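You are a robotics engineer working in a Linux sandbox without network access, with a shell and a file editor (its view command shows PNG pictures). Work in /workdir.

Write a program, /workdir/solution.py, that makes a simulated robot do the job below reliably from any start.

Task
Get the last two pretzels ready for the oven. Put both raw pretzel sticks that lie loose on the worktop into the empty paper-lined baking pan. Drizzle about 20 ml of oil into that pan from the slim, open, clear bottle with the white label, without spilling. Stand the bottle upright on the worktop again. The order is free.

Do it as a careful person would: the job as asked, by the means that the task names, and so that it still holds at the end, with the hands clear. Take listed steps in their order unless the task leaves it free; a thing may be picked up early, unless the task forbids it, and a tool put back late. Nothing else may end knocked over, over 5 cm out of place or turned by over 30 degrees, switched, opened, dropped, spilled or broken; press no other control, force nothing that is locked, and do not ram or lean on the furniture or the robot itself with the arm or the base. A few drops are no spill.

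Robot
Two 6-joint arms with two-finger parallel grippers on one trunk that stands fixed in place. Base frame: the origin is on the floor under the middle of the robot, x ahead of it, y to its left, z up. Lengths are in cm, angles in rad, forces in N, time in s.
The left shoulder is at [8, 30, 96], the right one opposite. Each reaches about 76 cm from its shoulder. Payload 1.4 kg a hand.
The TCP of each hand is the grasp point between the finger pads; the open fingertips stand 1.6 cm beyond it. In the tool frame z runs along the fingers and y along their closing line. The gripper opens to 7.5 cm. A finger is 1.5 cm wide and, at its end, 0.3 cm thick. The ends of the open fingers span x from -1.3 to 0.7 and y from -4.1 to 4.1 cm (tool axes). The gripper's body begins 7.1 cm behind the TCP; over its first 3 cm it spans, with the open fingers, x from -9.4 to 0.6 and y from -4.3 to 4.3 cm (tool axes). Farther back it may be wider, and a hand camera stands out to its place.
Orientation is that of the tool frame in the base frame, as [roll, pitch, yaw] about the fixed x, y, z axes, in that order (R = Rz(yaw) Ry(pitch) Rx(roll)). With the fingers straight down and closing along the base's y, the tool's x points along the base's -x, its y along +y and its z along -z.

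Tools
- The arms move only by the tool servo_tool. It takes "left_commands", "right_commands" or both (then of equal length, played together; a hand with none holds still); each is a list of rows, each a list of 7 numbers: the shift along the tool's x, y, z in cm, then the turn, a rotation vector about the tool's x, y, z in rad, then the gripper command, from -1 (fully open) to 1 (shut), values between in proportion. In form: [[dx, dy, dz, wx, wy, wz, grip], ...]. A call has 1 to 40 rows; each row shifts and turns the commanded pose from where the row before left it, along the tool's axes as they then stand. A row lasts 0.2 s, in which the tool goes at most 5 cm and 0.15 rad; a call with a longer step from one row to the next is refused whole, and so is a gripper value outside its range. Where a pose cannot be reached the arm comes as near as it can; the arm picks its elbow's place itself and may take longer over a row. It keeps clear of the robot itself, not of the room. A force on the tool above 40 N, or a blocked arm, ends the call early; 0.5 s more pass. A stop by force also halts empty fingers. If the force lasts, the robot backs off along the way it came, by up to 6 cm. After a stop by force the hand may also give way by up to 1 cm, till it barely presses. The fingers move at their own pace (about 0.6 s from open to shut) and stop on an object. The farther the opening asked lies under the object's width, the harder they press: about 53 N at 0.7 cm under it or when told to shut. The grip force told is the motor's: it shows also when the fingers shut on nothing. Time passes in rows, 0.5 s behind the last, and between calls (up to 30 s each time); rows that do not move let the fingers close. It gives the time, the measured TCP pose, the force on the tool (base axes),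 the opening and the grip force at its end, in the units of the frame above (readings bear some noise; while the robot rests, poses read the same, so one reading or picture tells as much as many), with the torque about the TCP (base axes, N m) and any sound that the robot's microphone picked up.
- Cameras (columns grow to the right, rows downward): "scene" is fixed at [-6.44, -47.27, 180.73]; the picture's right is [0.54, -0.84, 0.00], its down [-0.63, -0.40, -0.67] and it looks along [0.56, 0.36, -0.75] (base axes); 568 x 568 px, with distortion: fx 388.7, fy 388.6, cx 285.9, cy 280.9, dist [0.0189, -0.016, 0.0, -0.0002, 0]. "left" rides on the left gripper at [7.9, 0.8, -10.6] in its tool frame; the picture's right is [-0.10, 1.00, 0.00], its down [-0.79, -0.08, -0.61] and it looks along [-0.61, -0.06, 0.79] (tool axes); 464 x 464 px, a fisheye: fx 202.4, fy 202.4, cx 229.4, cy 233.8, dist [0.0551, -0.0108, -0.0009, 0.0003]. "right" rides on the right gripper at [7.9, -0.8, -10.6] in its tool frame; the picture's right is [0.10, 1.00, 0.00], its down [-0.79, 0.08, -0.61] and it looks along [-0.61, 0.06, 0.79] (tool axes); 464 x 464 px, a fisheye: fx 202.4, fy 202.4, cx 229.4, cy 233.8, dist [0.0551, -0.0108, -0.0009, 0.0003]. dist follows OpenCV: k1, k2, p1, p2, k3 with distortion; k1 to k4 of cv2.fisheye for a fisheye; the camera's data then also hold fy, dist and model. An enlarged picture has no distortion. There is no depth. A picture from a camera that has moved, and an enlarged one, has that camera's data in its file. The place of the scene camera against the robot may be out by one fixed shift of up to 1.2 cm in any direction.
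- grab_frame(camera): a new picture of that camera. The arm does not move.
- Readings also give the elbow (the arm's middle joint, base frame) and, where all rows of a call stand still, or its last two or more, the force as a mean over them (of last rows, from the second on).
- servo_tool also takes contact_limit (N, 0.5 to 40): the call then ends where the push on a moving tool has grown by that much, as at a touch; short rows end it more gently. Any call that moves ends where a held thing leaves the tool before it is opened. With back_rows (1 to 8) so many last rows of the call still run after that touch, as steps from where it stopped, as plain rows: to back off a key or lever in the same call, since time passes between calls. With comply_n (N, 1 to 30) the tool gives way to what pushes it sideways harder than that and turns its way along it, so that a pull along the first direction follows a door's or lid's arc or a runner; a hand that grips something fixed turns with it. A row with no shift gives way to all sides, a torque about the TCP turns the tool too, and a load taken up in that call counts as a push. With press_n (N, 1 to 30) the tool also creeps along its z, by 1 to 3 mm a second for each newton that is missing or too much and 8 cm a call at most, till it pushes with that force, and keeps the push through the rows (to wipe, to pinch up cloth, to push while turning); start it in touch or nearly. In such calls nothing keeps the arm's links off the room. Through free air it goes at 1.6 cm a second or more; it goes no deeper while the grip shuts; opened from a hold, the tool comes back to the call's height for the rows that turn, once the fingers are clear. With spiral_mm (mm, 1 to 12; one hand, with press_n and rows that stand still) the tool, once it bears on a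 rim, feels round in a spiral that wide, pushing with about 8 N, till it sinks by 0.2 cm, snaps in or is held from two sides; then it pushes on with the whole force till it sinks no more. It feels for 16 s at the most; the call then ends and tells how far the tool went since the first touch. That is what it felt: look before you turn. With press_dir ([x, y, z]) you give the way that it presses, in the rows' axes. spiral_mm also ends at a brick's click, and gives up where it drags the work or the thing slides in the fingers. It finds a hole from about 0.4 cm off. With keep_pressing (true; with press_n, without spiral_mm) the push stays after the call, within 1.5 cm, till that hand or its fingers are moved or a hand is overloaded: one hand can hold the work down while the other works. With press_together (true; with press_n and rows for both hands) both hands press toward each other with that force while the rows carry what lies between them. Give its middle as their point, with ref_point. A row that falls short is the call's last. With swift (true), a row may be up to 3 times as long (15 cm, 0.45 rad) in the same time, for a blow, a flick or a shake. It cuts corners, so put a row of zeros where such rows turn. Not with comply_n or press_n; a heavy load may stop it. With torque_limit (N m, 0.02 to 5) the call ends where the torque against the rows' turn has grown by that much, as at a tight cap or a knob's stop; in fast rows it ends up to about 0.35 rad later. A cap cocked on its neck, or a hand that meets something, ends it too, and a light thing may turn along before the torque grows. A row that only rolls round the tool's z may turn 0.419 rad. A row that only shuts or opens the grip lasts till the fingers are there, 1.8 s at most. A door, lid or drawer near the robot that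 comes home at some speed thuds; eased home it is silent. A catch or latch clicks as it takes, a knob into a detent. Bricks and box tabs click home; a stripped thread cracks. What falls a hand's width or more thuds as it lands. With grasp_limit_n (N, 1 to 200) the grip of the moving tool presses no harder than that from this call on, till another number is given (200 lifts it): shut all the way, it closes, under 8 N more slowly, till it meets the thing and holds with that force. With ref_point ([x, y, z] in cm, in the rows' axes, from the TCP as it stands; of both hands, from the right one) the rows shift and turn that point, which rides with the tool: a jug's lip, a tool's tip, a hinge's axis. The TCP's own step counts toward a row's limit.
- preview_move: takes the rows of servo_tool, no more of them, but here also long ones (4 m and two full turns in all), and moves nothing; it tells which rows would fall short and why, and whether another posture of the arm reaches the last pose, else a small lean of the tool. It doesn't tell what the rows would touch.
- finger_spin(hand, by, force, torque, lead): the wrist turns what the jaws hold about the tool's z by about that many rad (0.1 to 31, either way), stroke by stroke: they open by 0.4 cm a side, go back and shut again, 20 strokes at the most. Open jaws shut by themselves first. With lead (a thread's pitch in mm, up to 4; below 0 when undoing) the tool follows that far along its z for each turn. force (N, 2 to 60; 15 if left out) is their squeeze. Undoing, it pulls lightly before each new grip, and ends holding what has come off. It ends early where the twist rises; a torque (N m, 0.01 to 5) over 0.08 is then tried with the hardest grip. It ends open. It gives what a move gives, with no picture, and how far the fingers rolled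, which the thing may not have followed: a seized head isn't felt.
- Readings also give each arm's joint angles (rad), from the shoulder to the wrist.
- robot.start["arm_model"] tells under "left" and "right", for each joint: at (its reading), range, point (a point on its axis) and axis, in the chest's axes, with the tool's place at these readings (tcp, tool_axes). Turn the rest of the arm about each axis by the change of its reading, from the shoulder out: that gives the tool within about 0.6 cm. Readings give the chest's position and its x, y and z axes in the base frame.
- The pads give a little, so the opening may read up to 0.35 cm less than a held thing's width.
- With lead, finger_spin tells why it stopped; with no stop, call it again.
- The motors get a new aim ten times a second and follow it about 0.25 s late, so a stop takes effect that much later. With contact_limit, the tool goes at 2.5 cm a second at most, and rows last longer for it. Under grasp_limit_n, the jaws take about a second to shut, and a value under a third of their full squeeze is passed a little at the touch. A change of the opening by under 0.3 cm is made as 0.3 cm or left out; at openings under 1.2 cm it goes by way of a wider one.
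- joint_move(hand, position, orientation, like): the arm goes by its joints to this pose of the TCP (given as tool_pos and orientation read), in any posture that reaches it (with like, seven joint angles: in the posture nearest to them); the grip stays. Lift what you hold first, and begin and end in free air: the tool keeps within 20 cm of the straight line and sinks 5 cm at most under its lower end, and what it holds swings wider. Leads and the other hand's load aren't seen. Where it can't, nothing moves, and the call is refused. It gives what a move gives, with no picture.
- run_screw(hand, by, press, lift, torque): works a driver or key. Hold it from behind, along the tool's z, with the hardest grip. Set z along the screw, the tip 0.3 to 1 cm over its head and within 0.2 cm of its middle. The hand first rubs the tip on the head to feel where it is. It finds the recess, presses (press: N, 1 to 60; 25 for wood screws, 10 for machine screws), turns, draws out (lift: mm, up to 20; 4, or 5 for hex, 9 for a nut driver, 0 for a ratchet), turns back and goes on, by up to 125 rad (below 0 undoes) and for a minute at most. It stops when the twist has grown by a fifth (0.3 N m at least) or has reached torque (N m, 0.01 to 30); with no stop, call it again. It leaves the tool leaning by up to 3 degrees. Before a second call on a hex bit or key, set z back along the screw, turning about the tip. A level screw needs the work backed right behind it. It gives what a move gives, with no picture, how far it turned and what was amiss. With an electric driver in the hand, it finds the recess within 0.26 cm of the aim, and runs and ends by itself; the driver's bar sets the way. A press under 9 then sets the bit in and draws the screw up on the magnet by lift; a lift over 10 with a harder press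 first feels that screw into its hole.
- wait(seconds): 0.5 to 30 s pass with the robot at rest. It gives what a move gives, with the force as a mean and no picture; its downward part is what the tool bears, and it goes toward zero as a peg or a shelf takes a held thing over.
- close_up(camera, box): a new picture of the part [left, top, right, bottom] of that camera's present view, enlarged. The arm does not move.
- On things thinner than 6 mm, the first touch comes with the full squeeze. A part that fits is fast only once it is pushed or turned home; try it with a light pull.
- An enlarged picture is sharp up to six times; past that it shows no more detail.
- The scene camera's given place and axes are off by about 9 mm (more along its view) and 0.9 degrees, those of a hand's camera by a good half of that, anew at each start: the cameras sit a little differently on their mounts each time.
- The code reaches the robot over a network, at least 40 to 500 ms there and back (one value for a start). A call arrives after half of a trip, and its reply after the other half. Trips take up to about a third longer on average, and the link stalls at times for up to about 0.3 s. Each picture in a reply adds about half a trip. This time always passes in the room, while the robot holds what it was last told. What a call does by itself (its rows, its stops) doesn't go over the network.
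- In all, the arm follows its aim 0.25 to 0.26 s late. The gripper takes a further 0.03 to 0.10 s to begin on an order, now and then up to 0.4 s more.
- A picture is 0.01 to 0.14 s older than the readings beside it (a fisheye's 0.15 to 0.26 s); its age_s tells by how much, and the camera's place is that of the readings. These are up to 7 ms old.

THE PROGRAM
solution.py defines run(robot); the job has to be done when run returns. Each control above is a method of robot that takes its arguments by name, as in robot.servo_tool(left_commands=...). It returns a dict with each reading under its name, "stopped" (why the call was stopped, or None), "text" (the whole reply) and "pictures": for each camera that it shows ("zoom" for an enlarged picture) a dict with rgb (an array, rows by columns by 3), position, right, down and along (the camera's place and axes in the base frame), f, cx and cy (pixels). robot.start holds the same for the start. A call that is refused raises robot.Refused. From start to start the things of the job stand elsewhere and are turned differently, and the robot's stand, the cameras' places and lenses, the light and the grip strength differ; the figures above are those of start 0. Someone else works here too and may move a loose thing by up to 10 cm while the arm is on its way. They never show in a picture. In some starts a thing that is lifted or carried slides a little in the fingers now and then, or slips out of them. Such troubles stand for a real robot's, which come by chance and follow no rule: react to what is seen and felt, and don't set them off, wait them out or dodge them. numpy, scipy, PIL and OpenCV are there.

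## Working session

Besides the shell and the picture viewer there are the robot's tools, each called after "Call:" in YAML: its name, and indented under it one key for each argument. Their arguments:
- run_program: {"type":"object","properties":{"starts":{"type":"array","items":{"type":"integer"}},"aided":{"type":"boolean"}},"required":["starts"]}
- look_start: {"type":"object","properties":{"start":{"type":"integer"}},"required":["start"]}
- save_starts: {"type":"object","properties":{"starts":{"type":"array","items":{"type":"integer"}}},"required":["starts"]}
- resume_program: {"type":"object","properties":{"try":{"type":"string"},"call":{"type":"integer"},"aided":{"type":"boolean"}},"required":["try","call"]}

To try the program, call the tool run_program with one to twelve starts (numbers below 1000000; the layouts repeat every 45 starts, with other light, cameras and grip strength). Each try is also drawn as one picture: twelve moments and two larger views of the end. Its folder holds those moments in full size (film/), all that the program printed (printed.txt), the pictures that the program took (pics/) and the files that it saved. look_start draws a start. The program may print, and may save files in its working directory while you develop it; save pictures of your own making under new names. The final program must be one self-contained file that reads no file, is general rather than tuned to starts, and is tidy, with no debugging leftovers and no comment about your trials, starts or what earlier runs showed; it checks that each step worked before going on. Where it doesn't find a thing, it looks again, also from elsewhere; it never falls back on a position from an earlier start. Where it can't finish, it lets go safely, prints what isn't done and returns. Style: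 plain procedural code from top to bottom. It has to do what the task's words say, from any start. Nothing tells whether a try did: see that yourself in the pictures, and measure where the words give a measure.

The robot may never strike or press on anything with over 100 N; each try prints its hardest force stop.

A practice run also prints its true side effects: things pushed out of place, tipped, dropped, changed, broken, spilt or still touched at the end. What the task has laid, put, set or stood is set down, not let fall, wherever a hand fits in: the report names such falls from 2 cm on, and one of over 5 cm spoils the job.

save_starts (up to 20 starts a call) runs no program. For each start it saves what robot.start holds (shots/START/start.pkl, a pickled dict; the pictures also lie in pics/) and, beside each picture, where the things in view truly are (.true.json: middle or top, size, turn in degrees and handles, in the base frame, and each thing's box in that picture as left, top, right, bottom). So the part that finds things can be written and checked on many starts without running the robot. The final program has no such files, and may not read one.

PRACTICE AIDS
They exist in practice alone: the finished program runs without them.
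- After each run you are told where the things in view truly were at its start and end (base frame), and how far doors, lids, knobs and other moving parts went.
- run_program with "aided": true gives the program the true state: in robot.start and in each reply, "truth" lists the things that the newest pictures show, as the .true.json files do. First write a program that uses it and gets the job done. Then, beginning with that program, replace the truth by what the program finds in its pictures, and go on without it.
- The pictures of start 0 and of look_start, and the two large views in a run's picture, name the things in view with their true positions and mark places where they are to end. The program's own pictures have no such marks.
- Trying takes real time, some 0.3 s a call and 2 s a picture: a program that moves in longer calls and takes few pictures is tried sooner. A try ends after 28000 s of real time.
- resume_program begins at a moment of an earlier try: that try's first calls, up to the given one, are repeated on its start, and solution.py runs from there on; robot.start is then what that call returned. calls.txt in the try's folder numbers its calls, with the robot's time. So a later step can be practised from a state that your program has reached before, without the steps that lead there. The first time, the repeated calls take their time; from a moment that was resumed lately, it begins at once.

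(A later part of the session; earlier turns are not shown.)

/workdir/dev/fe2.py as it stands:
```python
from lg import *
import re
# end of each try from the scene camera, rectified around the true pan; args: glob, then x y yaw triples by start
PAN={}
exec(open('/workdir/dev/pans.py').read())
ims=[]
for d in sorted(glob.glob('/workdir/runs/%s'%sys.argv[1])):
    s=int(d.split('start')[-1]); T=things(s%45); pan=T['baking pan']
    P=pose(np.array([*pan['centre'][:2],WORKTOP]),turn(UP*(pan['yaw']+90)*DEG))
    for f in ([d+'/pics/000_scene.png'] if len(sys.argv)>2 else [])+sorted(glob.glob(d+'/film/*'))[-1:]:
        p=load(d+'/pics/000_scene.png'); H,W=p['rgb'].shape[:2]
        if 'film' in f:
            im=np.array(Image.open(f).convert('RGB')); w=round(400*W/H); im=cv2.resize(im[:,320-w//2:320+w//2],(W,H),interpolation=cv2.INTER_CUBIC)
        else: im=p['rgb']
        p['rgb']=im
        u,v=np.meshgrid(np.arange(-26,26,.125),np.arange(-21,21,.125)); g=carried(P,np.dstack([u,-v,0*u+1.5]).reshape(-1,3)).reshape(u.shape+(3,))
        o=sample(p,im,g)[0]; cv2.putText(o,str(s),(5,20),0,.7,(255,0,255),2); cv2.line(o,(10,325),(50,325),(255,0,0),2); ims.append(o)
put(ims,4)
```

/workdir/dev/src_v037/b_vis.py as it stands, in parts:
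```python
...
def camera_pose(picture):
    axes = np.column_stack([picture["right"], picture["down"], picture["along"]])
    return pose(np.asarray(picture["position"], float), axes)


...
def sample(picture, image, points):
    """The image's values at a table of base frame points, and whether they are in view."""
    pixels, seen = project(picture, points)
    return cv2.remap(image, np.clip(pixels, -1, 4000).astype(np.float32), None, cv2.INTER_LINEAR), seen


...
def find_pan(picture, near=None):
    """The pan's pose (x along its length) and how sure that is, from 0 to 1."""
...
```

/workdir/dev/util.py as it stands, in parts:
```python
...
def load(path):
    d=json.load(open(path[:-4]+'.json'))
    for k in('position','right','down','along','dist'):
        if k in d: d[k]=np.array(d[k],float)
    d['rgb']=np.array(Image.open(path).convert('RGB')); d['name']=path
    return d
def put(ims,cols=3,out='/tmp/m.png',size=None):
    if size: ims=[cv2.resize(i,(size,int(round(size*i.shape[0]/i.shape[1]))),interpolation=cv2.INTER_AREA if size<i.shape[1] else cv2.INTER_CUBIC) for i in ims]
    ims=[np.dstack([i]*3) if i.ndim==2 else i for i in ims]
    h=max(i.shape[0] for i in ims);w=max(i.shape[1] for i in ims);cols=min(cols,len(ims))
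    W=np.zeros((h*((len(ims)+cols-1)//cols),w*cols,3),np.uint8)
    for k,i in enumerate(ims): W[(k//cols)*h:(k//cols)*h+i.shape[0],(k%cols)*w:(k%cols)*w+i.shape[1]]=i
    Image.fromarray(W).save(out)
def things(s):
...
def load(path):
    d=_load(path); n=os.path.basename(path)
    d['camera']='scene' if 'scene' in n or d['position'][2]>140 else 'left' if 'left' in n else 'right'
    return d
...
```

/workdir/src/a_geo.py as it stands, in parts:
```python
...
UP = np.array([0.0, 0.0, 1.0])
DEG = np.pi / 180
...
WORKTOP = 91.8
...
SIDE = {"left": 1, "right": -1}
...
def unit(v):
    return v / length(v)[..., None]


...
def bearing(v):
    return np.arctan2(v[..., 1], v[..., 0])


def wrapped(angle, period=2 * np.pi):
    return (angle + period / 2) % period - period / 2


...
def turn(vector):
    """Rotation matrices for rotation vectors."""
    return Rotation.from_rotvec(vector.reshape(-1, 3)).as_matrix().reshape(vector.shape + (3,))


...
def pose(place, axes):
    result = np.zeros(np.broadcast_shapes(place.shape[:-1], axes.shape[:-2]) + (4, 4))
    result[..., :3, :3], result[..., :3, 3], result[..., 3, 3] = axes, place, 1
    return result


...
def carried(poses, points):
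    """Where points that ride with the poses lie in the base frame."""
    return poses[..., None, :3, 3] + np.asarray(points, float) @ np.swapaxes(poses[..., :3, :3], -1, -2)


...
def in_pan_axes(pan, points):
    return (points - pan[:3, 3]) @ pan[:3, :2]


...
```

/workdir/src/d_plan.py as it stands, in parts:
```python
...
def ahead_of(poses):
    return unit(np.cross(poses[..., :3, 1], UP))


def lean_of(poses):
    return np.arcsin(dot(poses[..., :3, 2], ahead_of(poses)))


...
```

```bash
cd /workdir/dev; python3 fe2.py '044*'; ls ../runs/044_start88859 ../runs/044_start88859/film; cat rp.py
```

```text
../runs/044_start88859:
calls.txt
film
film.png
pics
printed.txt
solution.py

../runs/044_start88859/film:
00_0s.png
01_19s.png
02_54s.png
03_70s.png
04_98s.png
05_134s.png
06_171s.png
07_224s.png
08_263s.png
09_305s.png
10_383s.png
11_405s.png
from lg import *
def shots(run):
    d='/workdir/runs/'+run
    C=[l.split() for l in open(d+'/calls.txt')]
    files=sorted(f for f in glob.glob(d+'/pics/*.png') if not os.path.basename(f).startswith('000'))
    idx=[i for i in range(len(C)) if C[i][3] in('close_up','grab_frame')]
    code=''.join({'servo_tool':'s','grab_frame':'g','close_up':'z','wait':'W'}[l[3]] for l in C)
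    return code,dict(zip(idx,files))
def P(f,cam='right'): p=load(f); p['camera']=cam; p['name']=os.path.basename(f)[:3]; return p
def toolz(p,cam):
    s=1 if cam=='left' else -1
    return np.array([p['right'],p['down'],p['along']]).T@unit(np.array([0.0,-0.61,0.79]))
def start_hold(run):
    code,F=shots(run); w=code.index('W'); g=code.rindex('sgzs',0,w)+1
    cam=os.path.basename(F[g])[4:-4]
    near=np.array([*things(int(run.split('start')[1])%45)['oil bottle']['centre'][:2],WORKTOP])
    z0=code.rindex('z',0,g); g0=code.rindex('g',0,z0)
    foot,axis,_=find_bottles(P(F[g0],cam),near)[0]
    foot,axis,m=fit_bottle(P(F[z0],cam),foot,axis,(0.3,0.12,0.05))
    pic=P(F[g+1],cam)
    foot,axis,match=max((fit_bottle(pic,foot,axis,gaps,(1,0,1.5,0),lean) for gaps,lean in (((0.1,0.04),0.02),((0.6,0.25,0.1,0.04),0.06))),key=lambda f:f[2])
    tz=toolz(P(F[g],cam),cam)
    return code,F,cam,g+1,pic,bottle_pose(foot,axis,tz),match,camera_pose(pic)[:3,:3].T@tz
def replay(run,mode,H=None,verbose=False):
    code,F,cam,first,pic,home,match,tz=H or start_hold(run); seen=(pic,home); out=[]
    rel0=np.linalg.inv(camera_pose(pic))@home; slid=''
    for i in sorted(F):
        if i<=first: continue
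        if code[i:i+3] in('gsW','gWz') and code[i-4:i+1]=='gsgsg':
            up,sup=plumb_line([P(F[i-2],cam),P(F[i],cam)]); out.append('UP')
        if code[i]!='z' or code[i-1]=='g': continue
        p=P(F[i],cam); exp=camera_pose(p)@np.linalg.inv(camera_pose(seen[0]))@seen[1]
        b=follow_label(p,exp,seen)
        if b is None: out.append('lost'); continue
        if b is not exp:
            if mode>=2:
                f,a,m=fit_bottle(p,b[:3,3],b[:3,2],(0.08,0.04),(1,0,1.5,0),0.02); dd=np.linalg.inv(b)@np.append(f,1)
                slid='[fit dy%.2f dx%.2f m%.2f]'%(dd[1],dd[0],m)
                if mode==3: b=bottle_pose(f,a,b[:3,0])
            if mode>=1: b=bottle_pose(b[:3,3],b[:3,2],camera_pose(p)[:3,:3]@tz)
            seen=p,b; d=np.linalg.inv(rel0)@np.linalg.inv(camera_pose(p))@b
            out.append('S(%.1f,%.2f,%.1f)'%tuple(d[:3,3])+slid)
        if code[i-1]=='W':
            level,m=oil_level(p,b[:3,3],b[:3,2],up); t=np.arccos(b[:3,2]@up)
            out.append(('%.0f:'%(t/DEG) if abs(t/DEG-69)>3 else '')+'%.1f'%volume_below(t,level))
    return ' '.join(out)
if __name__=='__main__':
  for run in sys.argv[2:]:
    H=start_hold(run)
    for mode in sys.argv[1]: print(run,mode,replay(run,int(mode),H),flush=True)
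```

View /tmp/m.png

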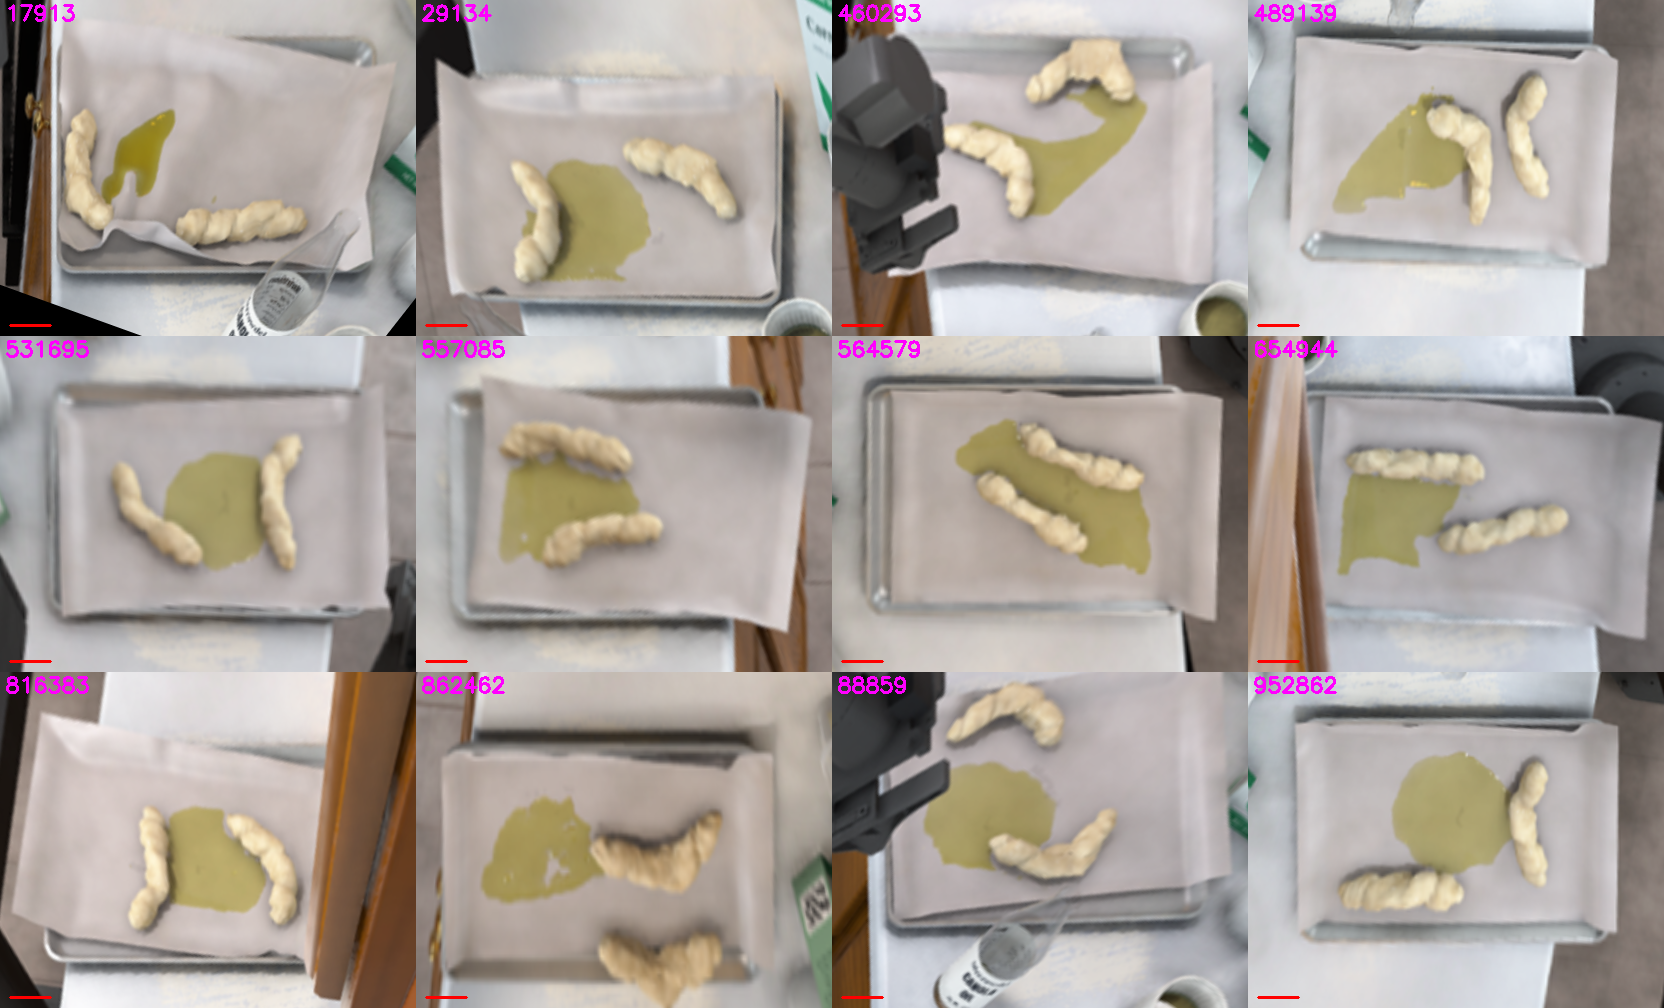

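View /workdir/runs/044_start862462/film.png

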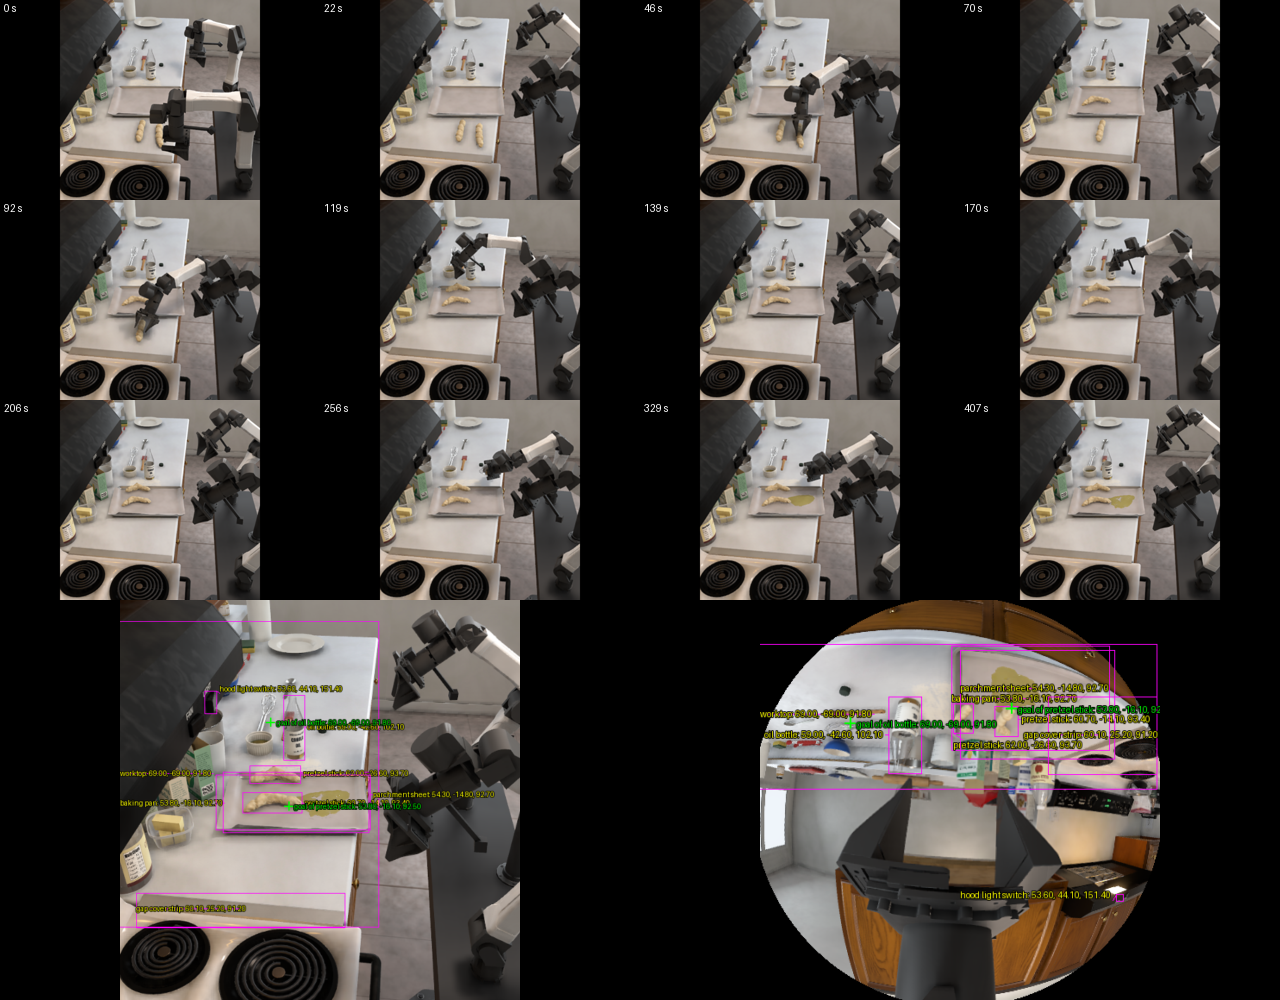

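View /workdir/runs/044_start17913/film.png

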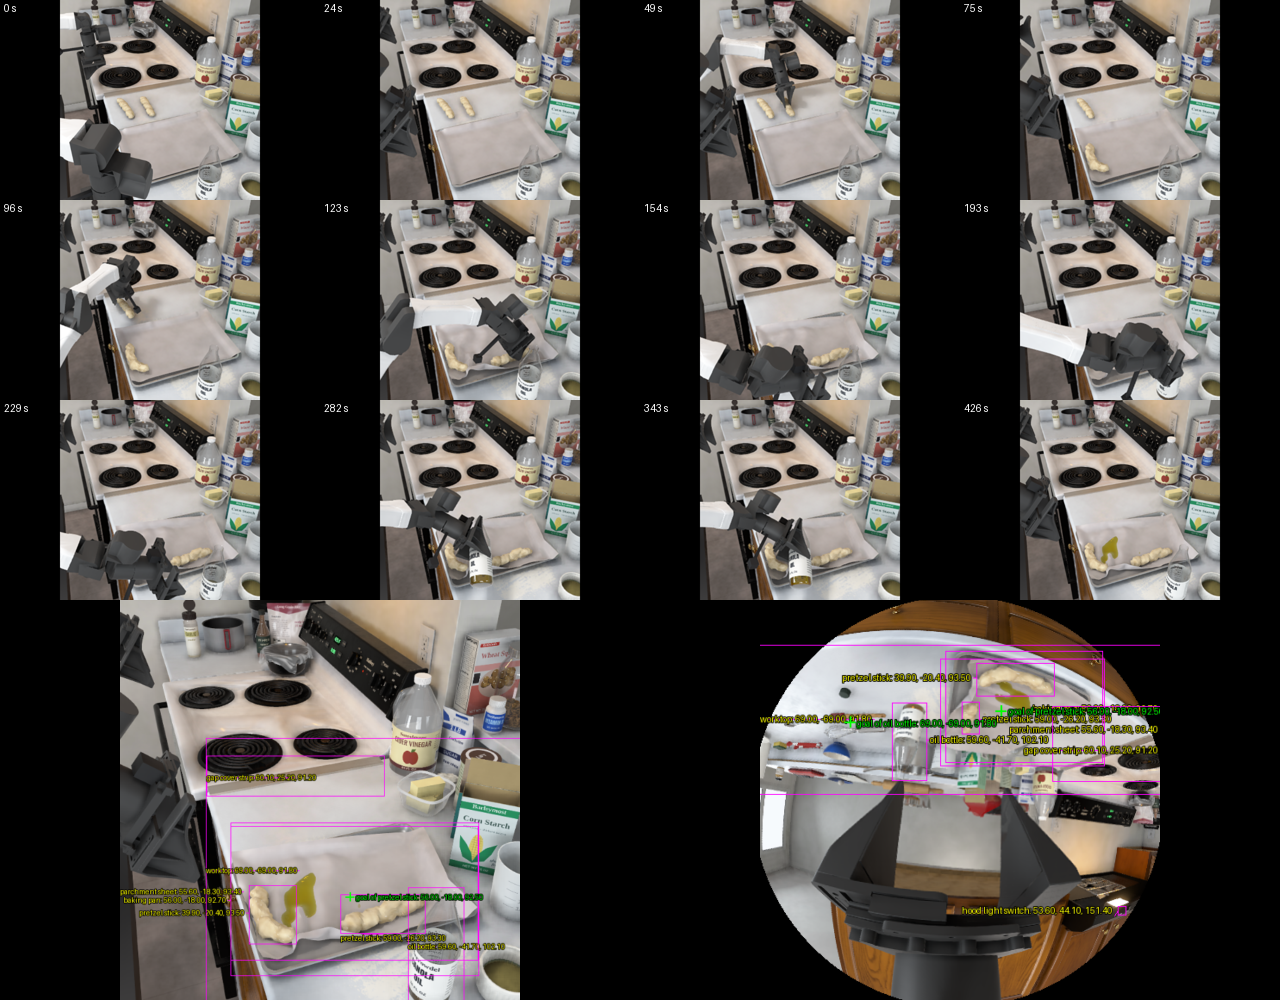

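```bash
cd /workdir/dev; cat lg.py lib0.py | head -80; head -70 ../runs/044_start862462/calls.txt | cut -c1-100 | awk '{printf "%s|", $0} END {print ""}' | cut -c1-2500; ls ../runs/044_start862462/pics/*.png | head -40 | xargs -n1 basename | tr '\n' ' '; cat st.py
```

```text
import sys; sys.path.insert(0,'/workdir/dev')
from util import *
exec(parts('a','b','c','d','e','f','g','h'))
np.set_printoptions(precision=1,suppress=True,linewidth=200)
def log(run):
    L=pickle.load(open(glob.glob(f'/workdir/runs/{run}/log.pkl')[0],'rb'))
    files=sorted(f for f in glob.glob(f'/workdir/runs/{run}/pics/*.png') if not os.path.basename(f).startswith('000'))
    i=0; reading=L[0]['r']; truth=[]; pic=None; n=0; known={}
    for e in L:
        if e['f']=='order':
            n+=1; r=e['r']
            if 'left_tool_pos' in r: reading=r
            if r.get('pictures'): pic=files[i] if i<len(files) else None; i+=1; truth=r.get('truth',[])
        e.update(reading=reading,truth=truth,file=pic,n=n,t=reading['time_s'])
        key=lambda p:(p['camera'],tuple(np.round(p['along'],5)),p['f'],p['cx'])
        if e['f']=='start': known[key(dict(e['r']['pictures']['scene'],camera='scene'))]=(f'/workdir/runs/{run}/pics/000_scene.png',e['r'].get('truth',[]))
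        if e['f']=='look': known[key(e['r'])]=(pic,truth)
        for x in e['a']:
            if isinstance(x,dict) and 'camera' in x: e['file'],e['truth']=known[key(x)]; e['pic']=x
    return L
def pic_of(e):
    p=dict(e['r'] if e['f']=='look' else e['pic']); p['rgb']=load(e['file'])['rgb']; p['name']=e['file']; return p
def tr(e,name): return [t for t in e['truth'] if t['name']==name]
def tool_of(e,hand): return tool(SimpleNamespace(reading=e['reading']),hand)
def stick_angle(t):
    k=np.array(t['corners'])[:,:2]; return bearing(np.linalg.svd(k-k.mean(0))[2][0])
def num(e): return os.path.basename(e['file'])[:-4] if e['file'] else ''
import numpy as np, cv2, pickle, time
from scipy.spatial.transform import Rotation
UP=np.array([0,0,1.])
def rot(v): return cv2.Rodrigues(np.asarray(v,float))[0]
def rotvec(R): return Rotation.from_matrix(R).as_rotvec()
def unit(v): return np.asarray(v,float)/np.linalg.norm(v)
def pose(p,R=np.eye(3)):
    T=np.eye(4); T[:3,:3]=R; T[:3,3]=p; return T
def heading(a): return np.array([np.cos(a),np.sin(a),0.])
def aim(az,pitch,roll=0.):
    z=heading(az)*np.cos(pitch)-UP*np.sin(pitch); y=heading(az+np.pi/2)
    return np.column_stack([np.cross(y,z),y,z])@rot([0,0,roll])
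SIDE={'left':1,'right':-1}
UPPER,FORE,LINK=26.4,25.23,7.35
WRIST=np.array([4.43,0,16.78])
BEND=0.240
LOW=np.array([-2.5,-1.536,0.30,-1.536,-1.536,-2.06]); HIGH=np.array([2.5,2.06,3.054,1.536,1.536,2.06])
def ik(hand,T):
    R=T[:3,:3]; W=T[:3,3]-R@WRIST-[6,30*SIDE[hand],96]
    az=np.arctan2(W[1],W[0]); e=heading(az); n=heading(az+np.pi/2); z=R[:,2]
    psi=np.arcsin(np.clip(z@n,-1,1)); phi=np.arctan2(z@e,z[2])%(2*np.pi)
    r=np.hypot(W[0],W[1])-2-LINK*np.sin(phi); h=W[2]-LINK*np.cos(phi)
    c=(r*r+h*h-UPPER**2-FORE**2)/(2*UPPER*FORE)
    if abs(c)>=1: return None
    b=np.arccos(c); q2=np.arctan2(r,h)-np.arctan2(FORE*np.sin(b),UPPER+FORE*np.cos(b)); q3=b+BEND
    x0=e*np.cos(phi)-UP*np.sin(phi)
    roll=np.arctan2(np.cross(x0,R[:,0])@z,x0@R[:,0])
    return np.array([az,q2,q3,phi-q2-q3,psi,roll])
def fk(hand,q,links=False):
    az,q2,q3,q4,psi,roll=q
    e=heading(az); n=heading(az+np.pi/2); d=lambda a:e*np.sin(a)+UP*np.cos(a)
    S=np.array([6,30*SIDE[hand],96])+2*e; E=S+UPPER*d(q2); J=E+FORE*d(q2+q3-BEND); phi=q2+q3+q4; W=J+LINK*d(phi)
    z=d(phi)*np.cos(psi)+n*np.sin(psi); x=d(phi+np.pi/2)
    R=np.column_stack([x,np.cross(z,x),z])@rot([0,0,roll])
    if links: return S,E,J,W
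    return pose(W+R@WRIST,R)
def margin(hand,T):
    q=ik(hand,T)
    return -1 if q is None else min((q-LOW).min(),(HIGH-q).min())
now={}; grip={'left':-1,'right':-1}; RB=[None]; LOG=[]
def call(name,**kw):
    r=getattr(RB[0],name)(**kw)
    if 'time_s' in r: now.clear(); now.update(r)
    LOG.append((name,kw,{k:(v if k!='pictures' else {c:{a:b for a,b in p.items() if a!='rgb'} for c,p in v.items()}) for k,v in r.items()}))
    if r.get('stopped'): print('STOPPED',r['stopped'])
    for k in r:
        if 'reach' in k or 'sound' in k or 'hear' in k: print('  NOTE',k,r[k])
    return r
def tool(hand,r=None):
    r=r or now
    return pose(r[hand+'_tool_pos'],Rotation.from_euler('xyz',r[hand+'_orientation']).as_matrix())
def ease(n): return (1-np.cos(np.pi*np.arange(1,n+1)/n))/2
def line(A,B,step=3.,turn=0.09,least=1):
1 5.0 s servo_tool|2 8.3 s servo_tool|3 8.5 s grab_frame|4 8.7 s grab_frame|5 9.0 s grab_frame|6 14.9 s servo_tool|7 15.1 s grab_frame|8 16.7 s close_up|9 22.4 s servo_tool|10 29.3 s servo_tool|11 29.4 s grab_frame|12 31.1 s servo_tool|13 31.2 s grab_frame|14 32.3 s servo_tool|15 32.5 s grab_frame|16 34.1 s servo_tool|17 35.1 s servo_tool|18 38.6 s servo_tool|19 39.6 s servo_tool|20 41.0 s servo_tool|21 43.5 s servo_tool|22 46.4 s servo_tool|23 52.7 s servo_tool|24 52.8 s grab_frame|25 54.8 s servo_tool|26 57.1 s servo_tool|27 58.6 s servo_tool|28 60.1 s servo_tool|29 62.9 s servo_tool|30 64.2 s servo_tool|31 64.5 s grab_frame|32 65.5 s servo_tool|33 65.7 s grab_frame|34 70.4 s servo_tool|35 70.6 s grab_frame|36 70.8 s grab_frame|37 71.1 s grab_frame|38 73.5 s servo_tool|39 73.7 s grab_frame|40 75.3 s close_up|41 77.5 s servo_tool|42 84.5 s servo_tool|43 84.6 s grab_frame|44 86.2 s servo_tool|45 86.4 s grab_frame|46 87.8 s servo_tool|47 88.7 s servo_tool|48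 92.2 s servo_tool|49 93.1 s servo_tool|50 94.5 s servo_tool|51 97.0 s servo_tool|52 100.3 s servo_tool|53 106.4 s servo_tool|54 106.6 s grab_frame|55 108.5 s servo_tool|56 110.9 s servo_tool|57 112.4 s servo_tool|58 114.1 s servo_tool|59 116.7 s servo_tool|60 118.0 s servo_tool|61 118.2 s grab_frame|62 119.2 s servo_tool|63 119.3 s grab_frame|64 123.7 s servo_tool|65 123.9 s grab_frame|66 124.2 s grab_frame|67 124.4 s grab_frame|68 126.6 s servo_tool|69 126.8 s grab_frame|70 128.3 s close_up|
000_left.png 000_right.png 000_scene.png 004_right.png 005_left.png 006_scene.png 009_right.png 010_zoom.png 015_right.png 017_right.png 019_right.png 032_left.png 041_right.png 043_right.png 046_right.png 047_left.png 048_scene.png 050_right.png 051_zoom.png 056_right.png 058_right.png 070_left.png 078_right.png 081_right.png 083_right.png 084_left.png 085_scene.png 087_right.png 088_zoom.png 090_right.png 091_left.png 093_scene.png 095_right.png 096_zoom.png 099_right.png 100_left.png 101_scene.png 103_right.png 104_left.png 105_scene.png from lg import *
for run in sorted(os.path.basename(r) for p in sys.argv[1:] for r in glob.glob('/workdir/runs/'+p)):
    L=log(run); out=[]
    for e in L:
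        if e['f']=='order' and e['r'].get('stopped'):
            k=e['k']; hand='left' if 'left_commands' in k else 'right'; T=tool_of(e,hand)
            out.append('  %d %s %s %s: %s'%(e['n'],hand,[b for b in e['by'] if b not in('follow','persist')][-2:],(T[:3,3]-[0,0,WORKTOP]).round(1),str(e['r']['stopped'])[:90]))
    seq=''
    for e in L:
        f=e['f']; r=e.get('r')
        if f=='survey': seq+=' V%d'%e['n']
        if f=='line_up' and r is None: seq+=' line!'
        if f=='pick_stick' and r is None: seq+=' pick!'
        if f=='move_stick': seq+=' M' if r else ' M!'
        if f=='face_bottle' and not r: seq+=' face!'
        if f=='close_in' and r is None: seq+=' close!'
        if f=='take_bottle': seq+=' B' if r else ' B!'
        if f=='stand_bottle': seq+=' S' if r else ' S!'
        if f=='look' and e['by'][-1]=='release_stick': seq+='w'
    print(run,seq); print(*out,sep='\n',end='\n' if out else '')
```

```bash
cd /workdir/dev; cat util.py | head -60; cat > pa.py <<'E'
from lg import *
# pan sightings in the first pictures against the truth, in the true pan's axes
for run in sys.argv[1:]:
    d='/workdir/runs/'+run; s=int(run.split('start')[1]); T=things(s%45); pan=T['baking pan']
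    P=pose(np.array([*pan['centre'][:2],WORKTOP]),turn(UP*(pan['yaw']+90)*DEG))
    fs=sorted(f for f in glob.glob(d+'/pics/*.png') if 'zoom' not in f)
    sc=[i for i,f in enumerate(fs) if 'scene' in f]
    o=[]
    for i in sc[:4]:
        for f in (fs[i-2:i+1] if i>2 else fs[i:i+1]):
            p=load(f); p['camera']=os.path.basename(f)[4:-4]
            q,sure=find_pan(p); u,v=in_pan_axes(P,q[:3,3])
            o.append('%s(%.1f,%.1f,%.0f|%.2f)'%(os.path.basename(f)[:5],u,v,wrapped(bearing(q[:3,0])-bearing(P[:3,0]),np.pi)/DEG,sure))
        o.append('\n   ')
    print(run,' '.join(o),flush=True)
E
(python3 pa.py 044_start862462 044_start17913 > /tmp/a.txt & python3 pa.py 044_start460293 044_start88859 > /tmp/b.txt; wait); cat /tmp/a.txt /tmp/b.txt
```

```text
import json,numpy as np,cv2,pickle,glob,os
from PIL import Image
def load(path):
    d=json.load(open(path[:-4]+'.json'))
    for k in('position','right','down','along','dist'):
        if k in d: d[k]=np.array(d[k],float)
    d['rgb']=np.array(Image.open(path).convert('RGB')); d['name']=path
    return d
def put(ims,cols=3,out='/tmp/m.png',size=None):
    if size: ims=[cv2.resize(i,(size,int(round(size*i.shape[0]/i.shape[1]))),interpolation=cv2.INTER_AREA if size<i.shape[1] else cv2.INTER_CUBIC) for i in ims]
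    ims=[np.dstack([i]*3) if i.ndim==2 else i for i in ims]
    h=max(i.shape[0] for i in ims);w=max(i.shape[1] for i in ims);cols=min(cols,len(ims))
    W=np.zeros((h*((len(ims)+cols-1)//cols),w*cols,3),np.uint8)
    for k,i in enumerate(ims): W[(k//cols)*h:(k//cols)*h+i.shape[0],(k%cols)*w:(k%cols)*w+i.shape[1]]=i
    Image.fromarray(W).save(out)
def things(s):
    T={};st=[]
    for cam in('scene','left','right'):
      for o in json.load(open(f'/workdir/shots/{s}/pics/000_{cam}.true.json'))['things']:
        if o['name']=='pretzel stick':
            if o['centre'] not in [x['centre'] for x in st]: st.append(o)
        else: T[o['name']]=o
    T['sticks']=st
    return T
def poly(im,uv,col=(255,0,255),closed=False,k=1,th=1):
    cv2.polylines(im,[np.round(((np.asarray(uv)+.5)*k-.5)*8).astype(np.int32)],closed,col,th,cv2.LINE_AA,3)
_load=load
def load(path):
    d=_load(path); n=os.path.basename(path)
    d['camera']='scene' if 'scene' in n or d['position'][2]>140 else 'left' if 'left' in n else 'right'
    return d
def parts(*names): return ''.join(open(f).read() for f in sorted(glob.glob('/workdir/src/*.py')) if os.path.basename(f)[0] in names)
044_start862462 000_s(-1.8,-2.7,-1|0.23) 
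    004_r(2.2,-2.9,-3|0.62) 005_l(3.9,-1.9,-0|0.31) 006_s(-1.6,-4.1,0|0.32) 
    046_r(1.9,-2.6,-3|0.63) 047_l(2.3,-3.5,1|0.36) 048_s(-2.5,-1.7,-1|0.18) 
    083_r(1.9,-2.7,-2|0.50) 084_l(2.2,-3.2,1|0.31) 085_s(-1.5,-3.2,-1|0.17) 
   
044_start17913 000_s(0.7,0.7,0|0.31) 
    004_r(-0.7,-1.6,-2|0.66) 005_l(-6.6,-2.1,6|0.32) 006_s(1.2,0.5,0|0.42) 
    044_r(-0.9,-1.7,-4|0.57) 045_l(-11.2,-0.4,6|0.15) 046_s(0.3,0.4,0|0.32) 
    082_r(-1.7,0.5,-14|0.39) 084_l(-1.3,-0.1,-4|0.23) 085_s(1.6,2.2,-7|0.36) 
   
044_start460293 000_s(0.1,2.6,-1|0.53) 
    004_r(1.4,-0.1,2|0.59) 005_l(1.7,-1.0,4|0.45) 006_s(0.5,2.1,-1|0.40) 
    043_r(0.8,-0.9,-2|0.61) 044_l(0.5,-0.5,1|0.53) 045_s(3.6,2.8,-3|0.51) 
    082_r(0.9,-0.8,-1|0.54) 083_l(0.5,-0.5,0|0.41) 084_s(2.2,2.1,-4|0.37) 
   
044_start88859 000_s(0.4,3.7,1|0.41) 
    004_r(-0.1,-0.1,2|0.63) 005_l(0.9,-1.0,2|0.58) 006_s(-1.0,3.0,1|0.41) 
    046_r(0.1,1.4,9|0.56) 047_l(-3.9,35.0,1|0.00) 048_s(-1.7,3.6,9|0.42) 
    085_r(-0.2,0.9,6|0.56) 086_l(-3.7,34.1,3|0.00) 087_s(-1.9,2.1,6|0.45) 
   
```

```bash
cd /workdir/dev; cat > pb.py <<'E'
from lg import *
# scene pictures of the stick phase, rectified round the true pan, with the TCP at each release
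def tcp(p):
    s=SIDE[p['camera']]; C=camera_pose(p)
    R=np.column_stack([unit(np.array(a)) for a in ([-0.10*s,1,0],[-0.79,-0.08*s,-0.61],[-0.61,-0.06*s,0.79])])
    return C@np.linalg.inv(pose(np.array([7.9,0.8*s,-10.6]),R))
ims=[]
for run in sys.argv[1:]:
    d='/workdir/runs/'+run; s=int(run.split('start')[1]); T=things(s%45); pan=T['baking pan']
    P=pose(np.array([*pan['centre'][:2],WORKTOP]),turn(UP*(pan['yaw']+90)*DEG))
    fs=sorted(f for f in glob.glob(d+'/pics/*.png') if 'zoom' not in f)
    sc=[i for i,f in enumerate(fs) if 'scene' in f and i>2 and 'left' in fs[i-1] and 'right' in fs[i-2]]
    for n,i in enumerate(sc[:3]):
        p=load(fs[i]); u,v=np.meshgrid(np.arange(-26,26,.125),np.arange(-21,21,.125)); g=carried(P,np.dstack([u,-v,0*u+1.5]).reshape(-1,3)).reshape(u.shape+(3,))
        o=sample(p,p['rgb'],g)[0]; cv2.putText(o,'%d %s'%(s,os.path.basename(fs[i])[:3]),(5,20),0,.7,(255,0,255),2)
        if n:
            t=tcp(load(fs[i-4])); a=in_pan_axes(P,t[:3,3]); b=in_pan_axes(P,t[:3,3]+6*ahead_of(t))
            px=lambda a:(int((a[0]+26)*8),int((21-a[1])*8))
            cv2.arrowedLine(o,px(a),px(b),(255,0,0),2)
            print(s,os.path.basename(fs[i-4]),a,'z%.1f lean%.0f cant%.0f'%(t[2,3]-WORKTOP,lean_of(t)/DEG,np.arcsin(t[2,1])/DEG))
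        ims.append(o)
put(ims,3)
E
python3 pb.py 044_start862462 044_start17913 044_start460293 044_start88859
```

```text
862462 041_right.png [7.3 1.6] z10.2 lean44 cant-2
862462 078_right.png [  6.8 -10.9] z11.3 lean44 cant0
17913 039_left.png [-15.3  -2.2] z10.6 lean48 cant22
17913 077_right.png [ 4.2 -9. ] z9.6 lean39 cant3
460293 038_left.png [-5.3 -2.6] z10.7 lean46 cant3
460293 077_left.png [ 6.2 10.8] z12.9 lean47 cant-27
88859 041_right.png [ 1.2 -3.8] z10.1 lean44 cant-3
88859 079_left.png [-4.2 12.1] z11.0 lean37 cant-32
```

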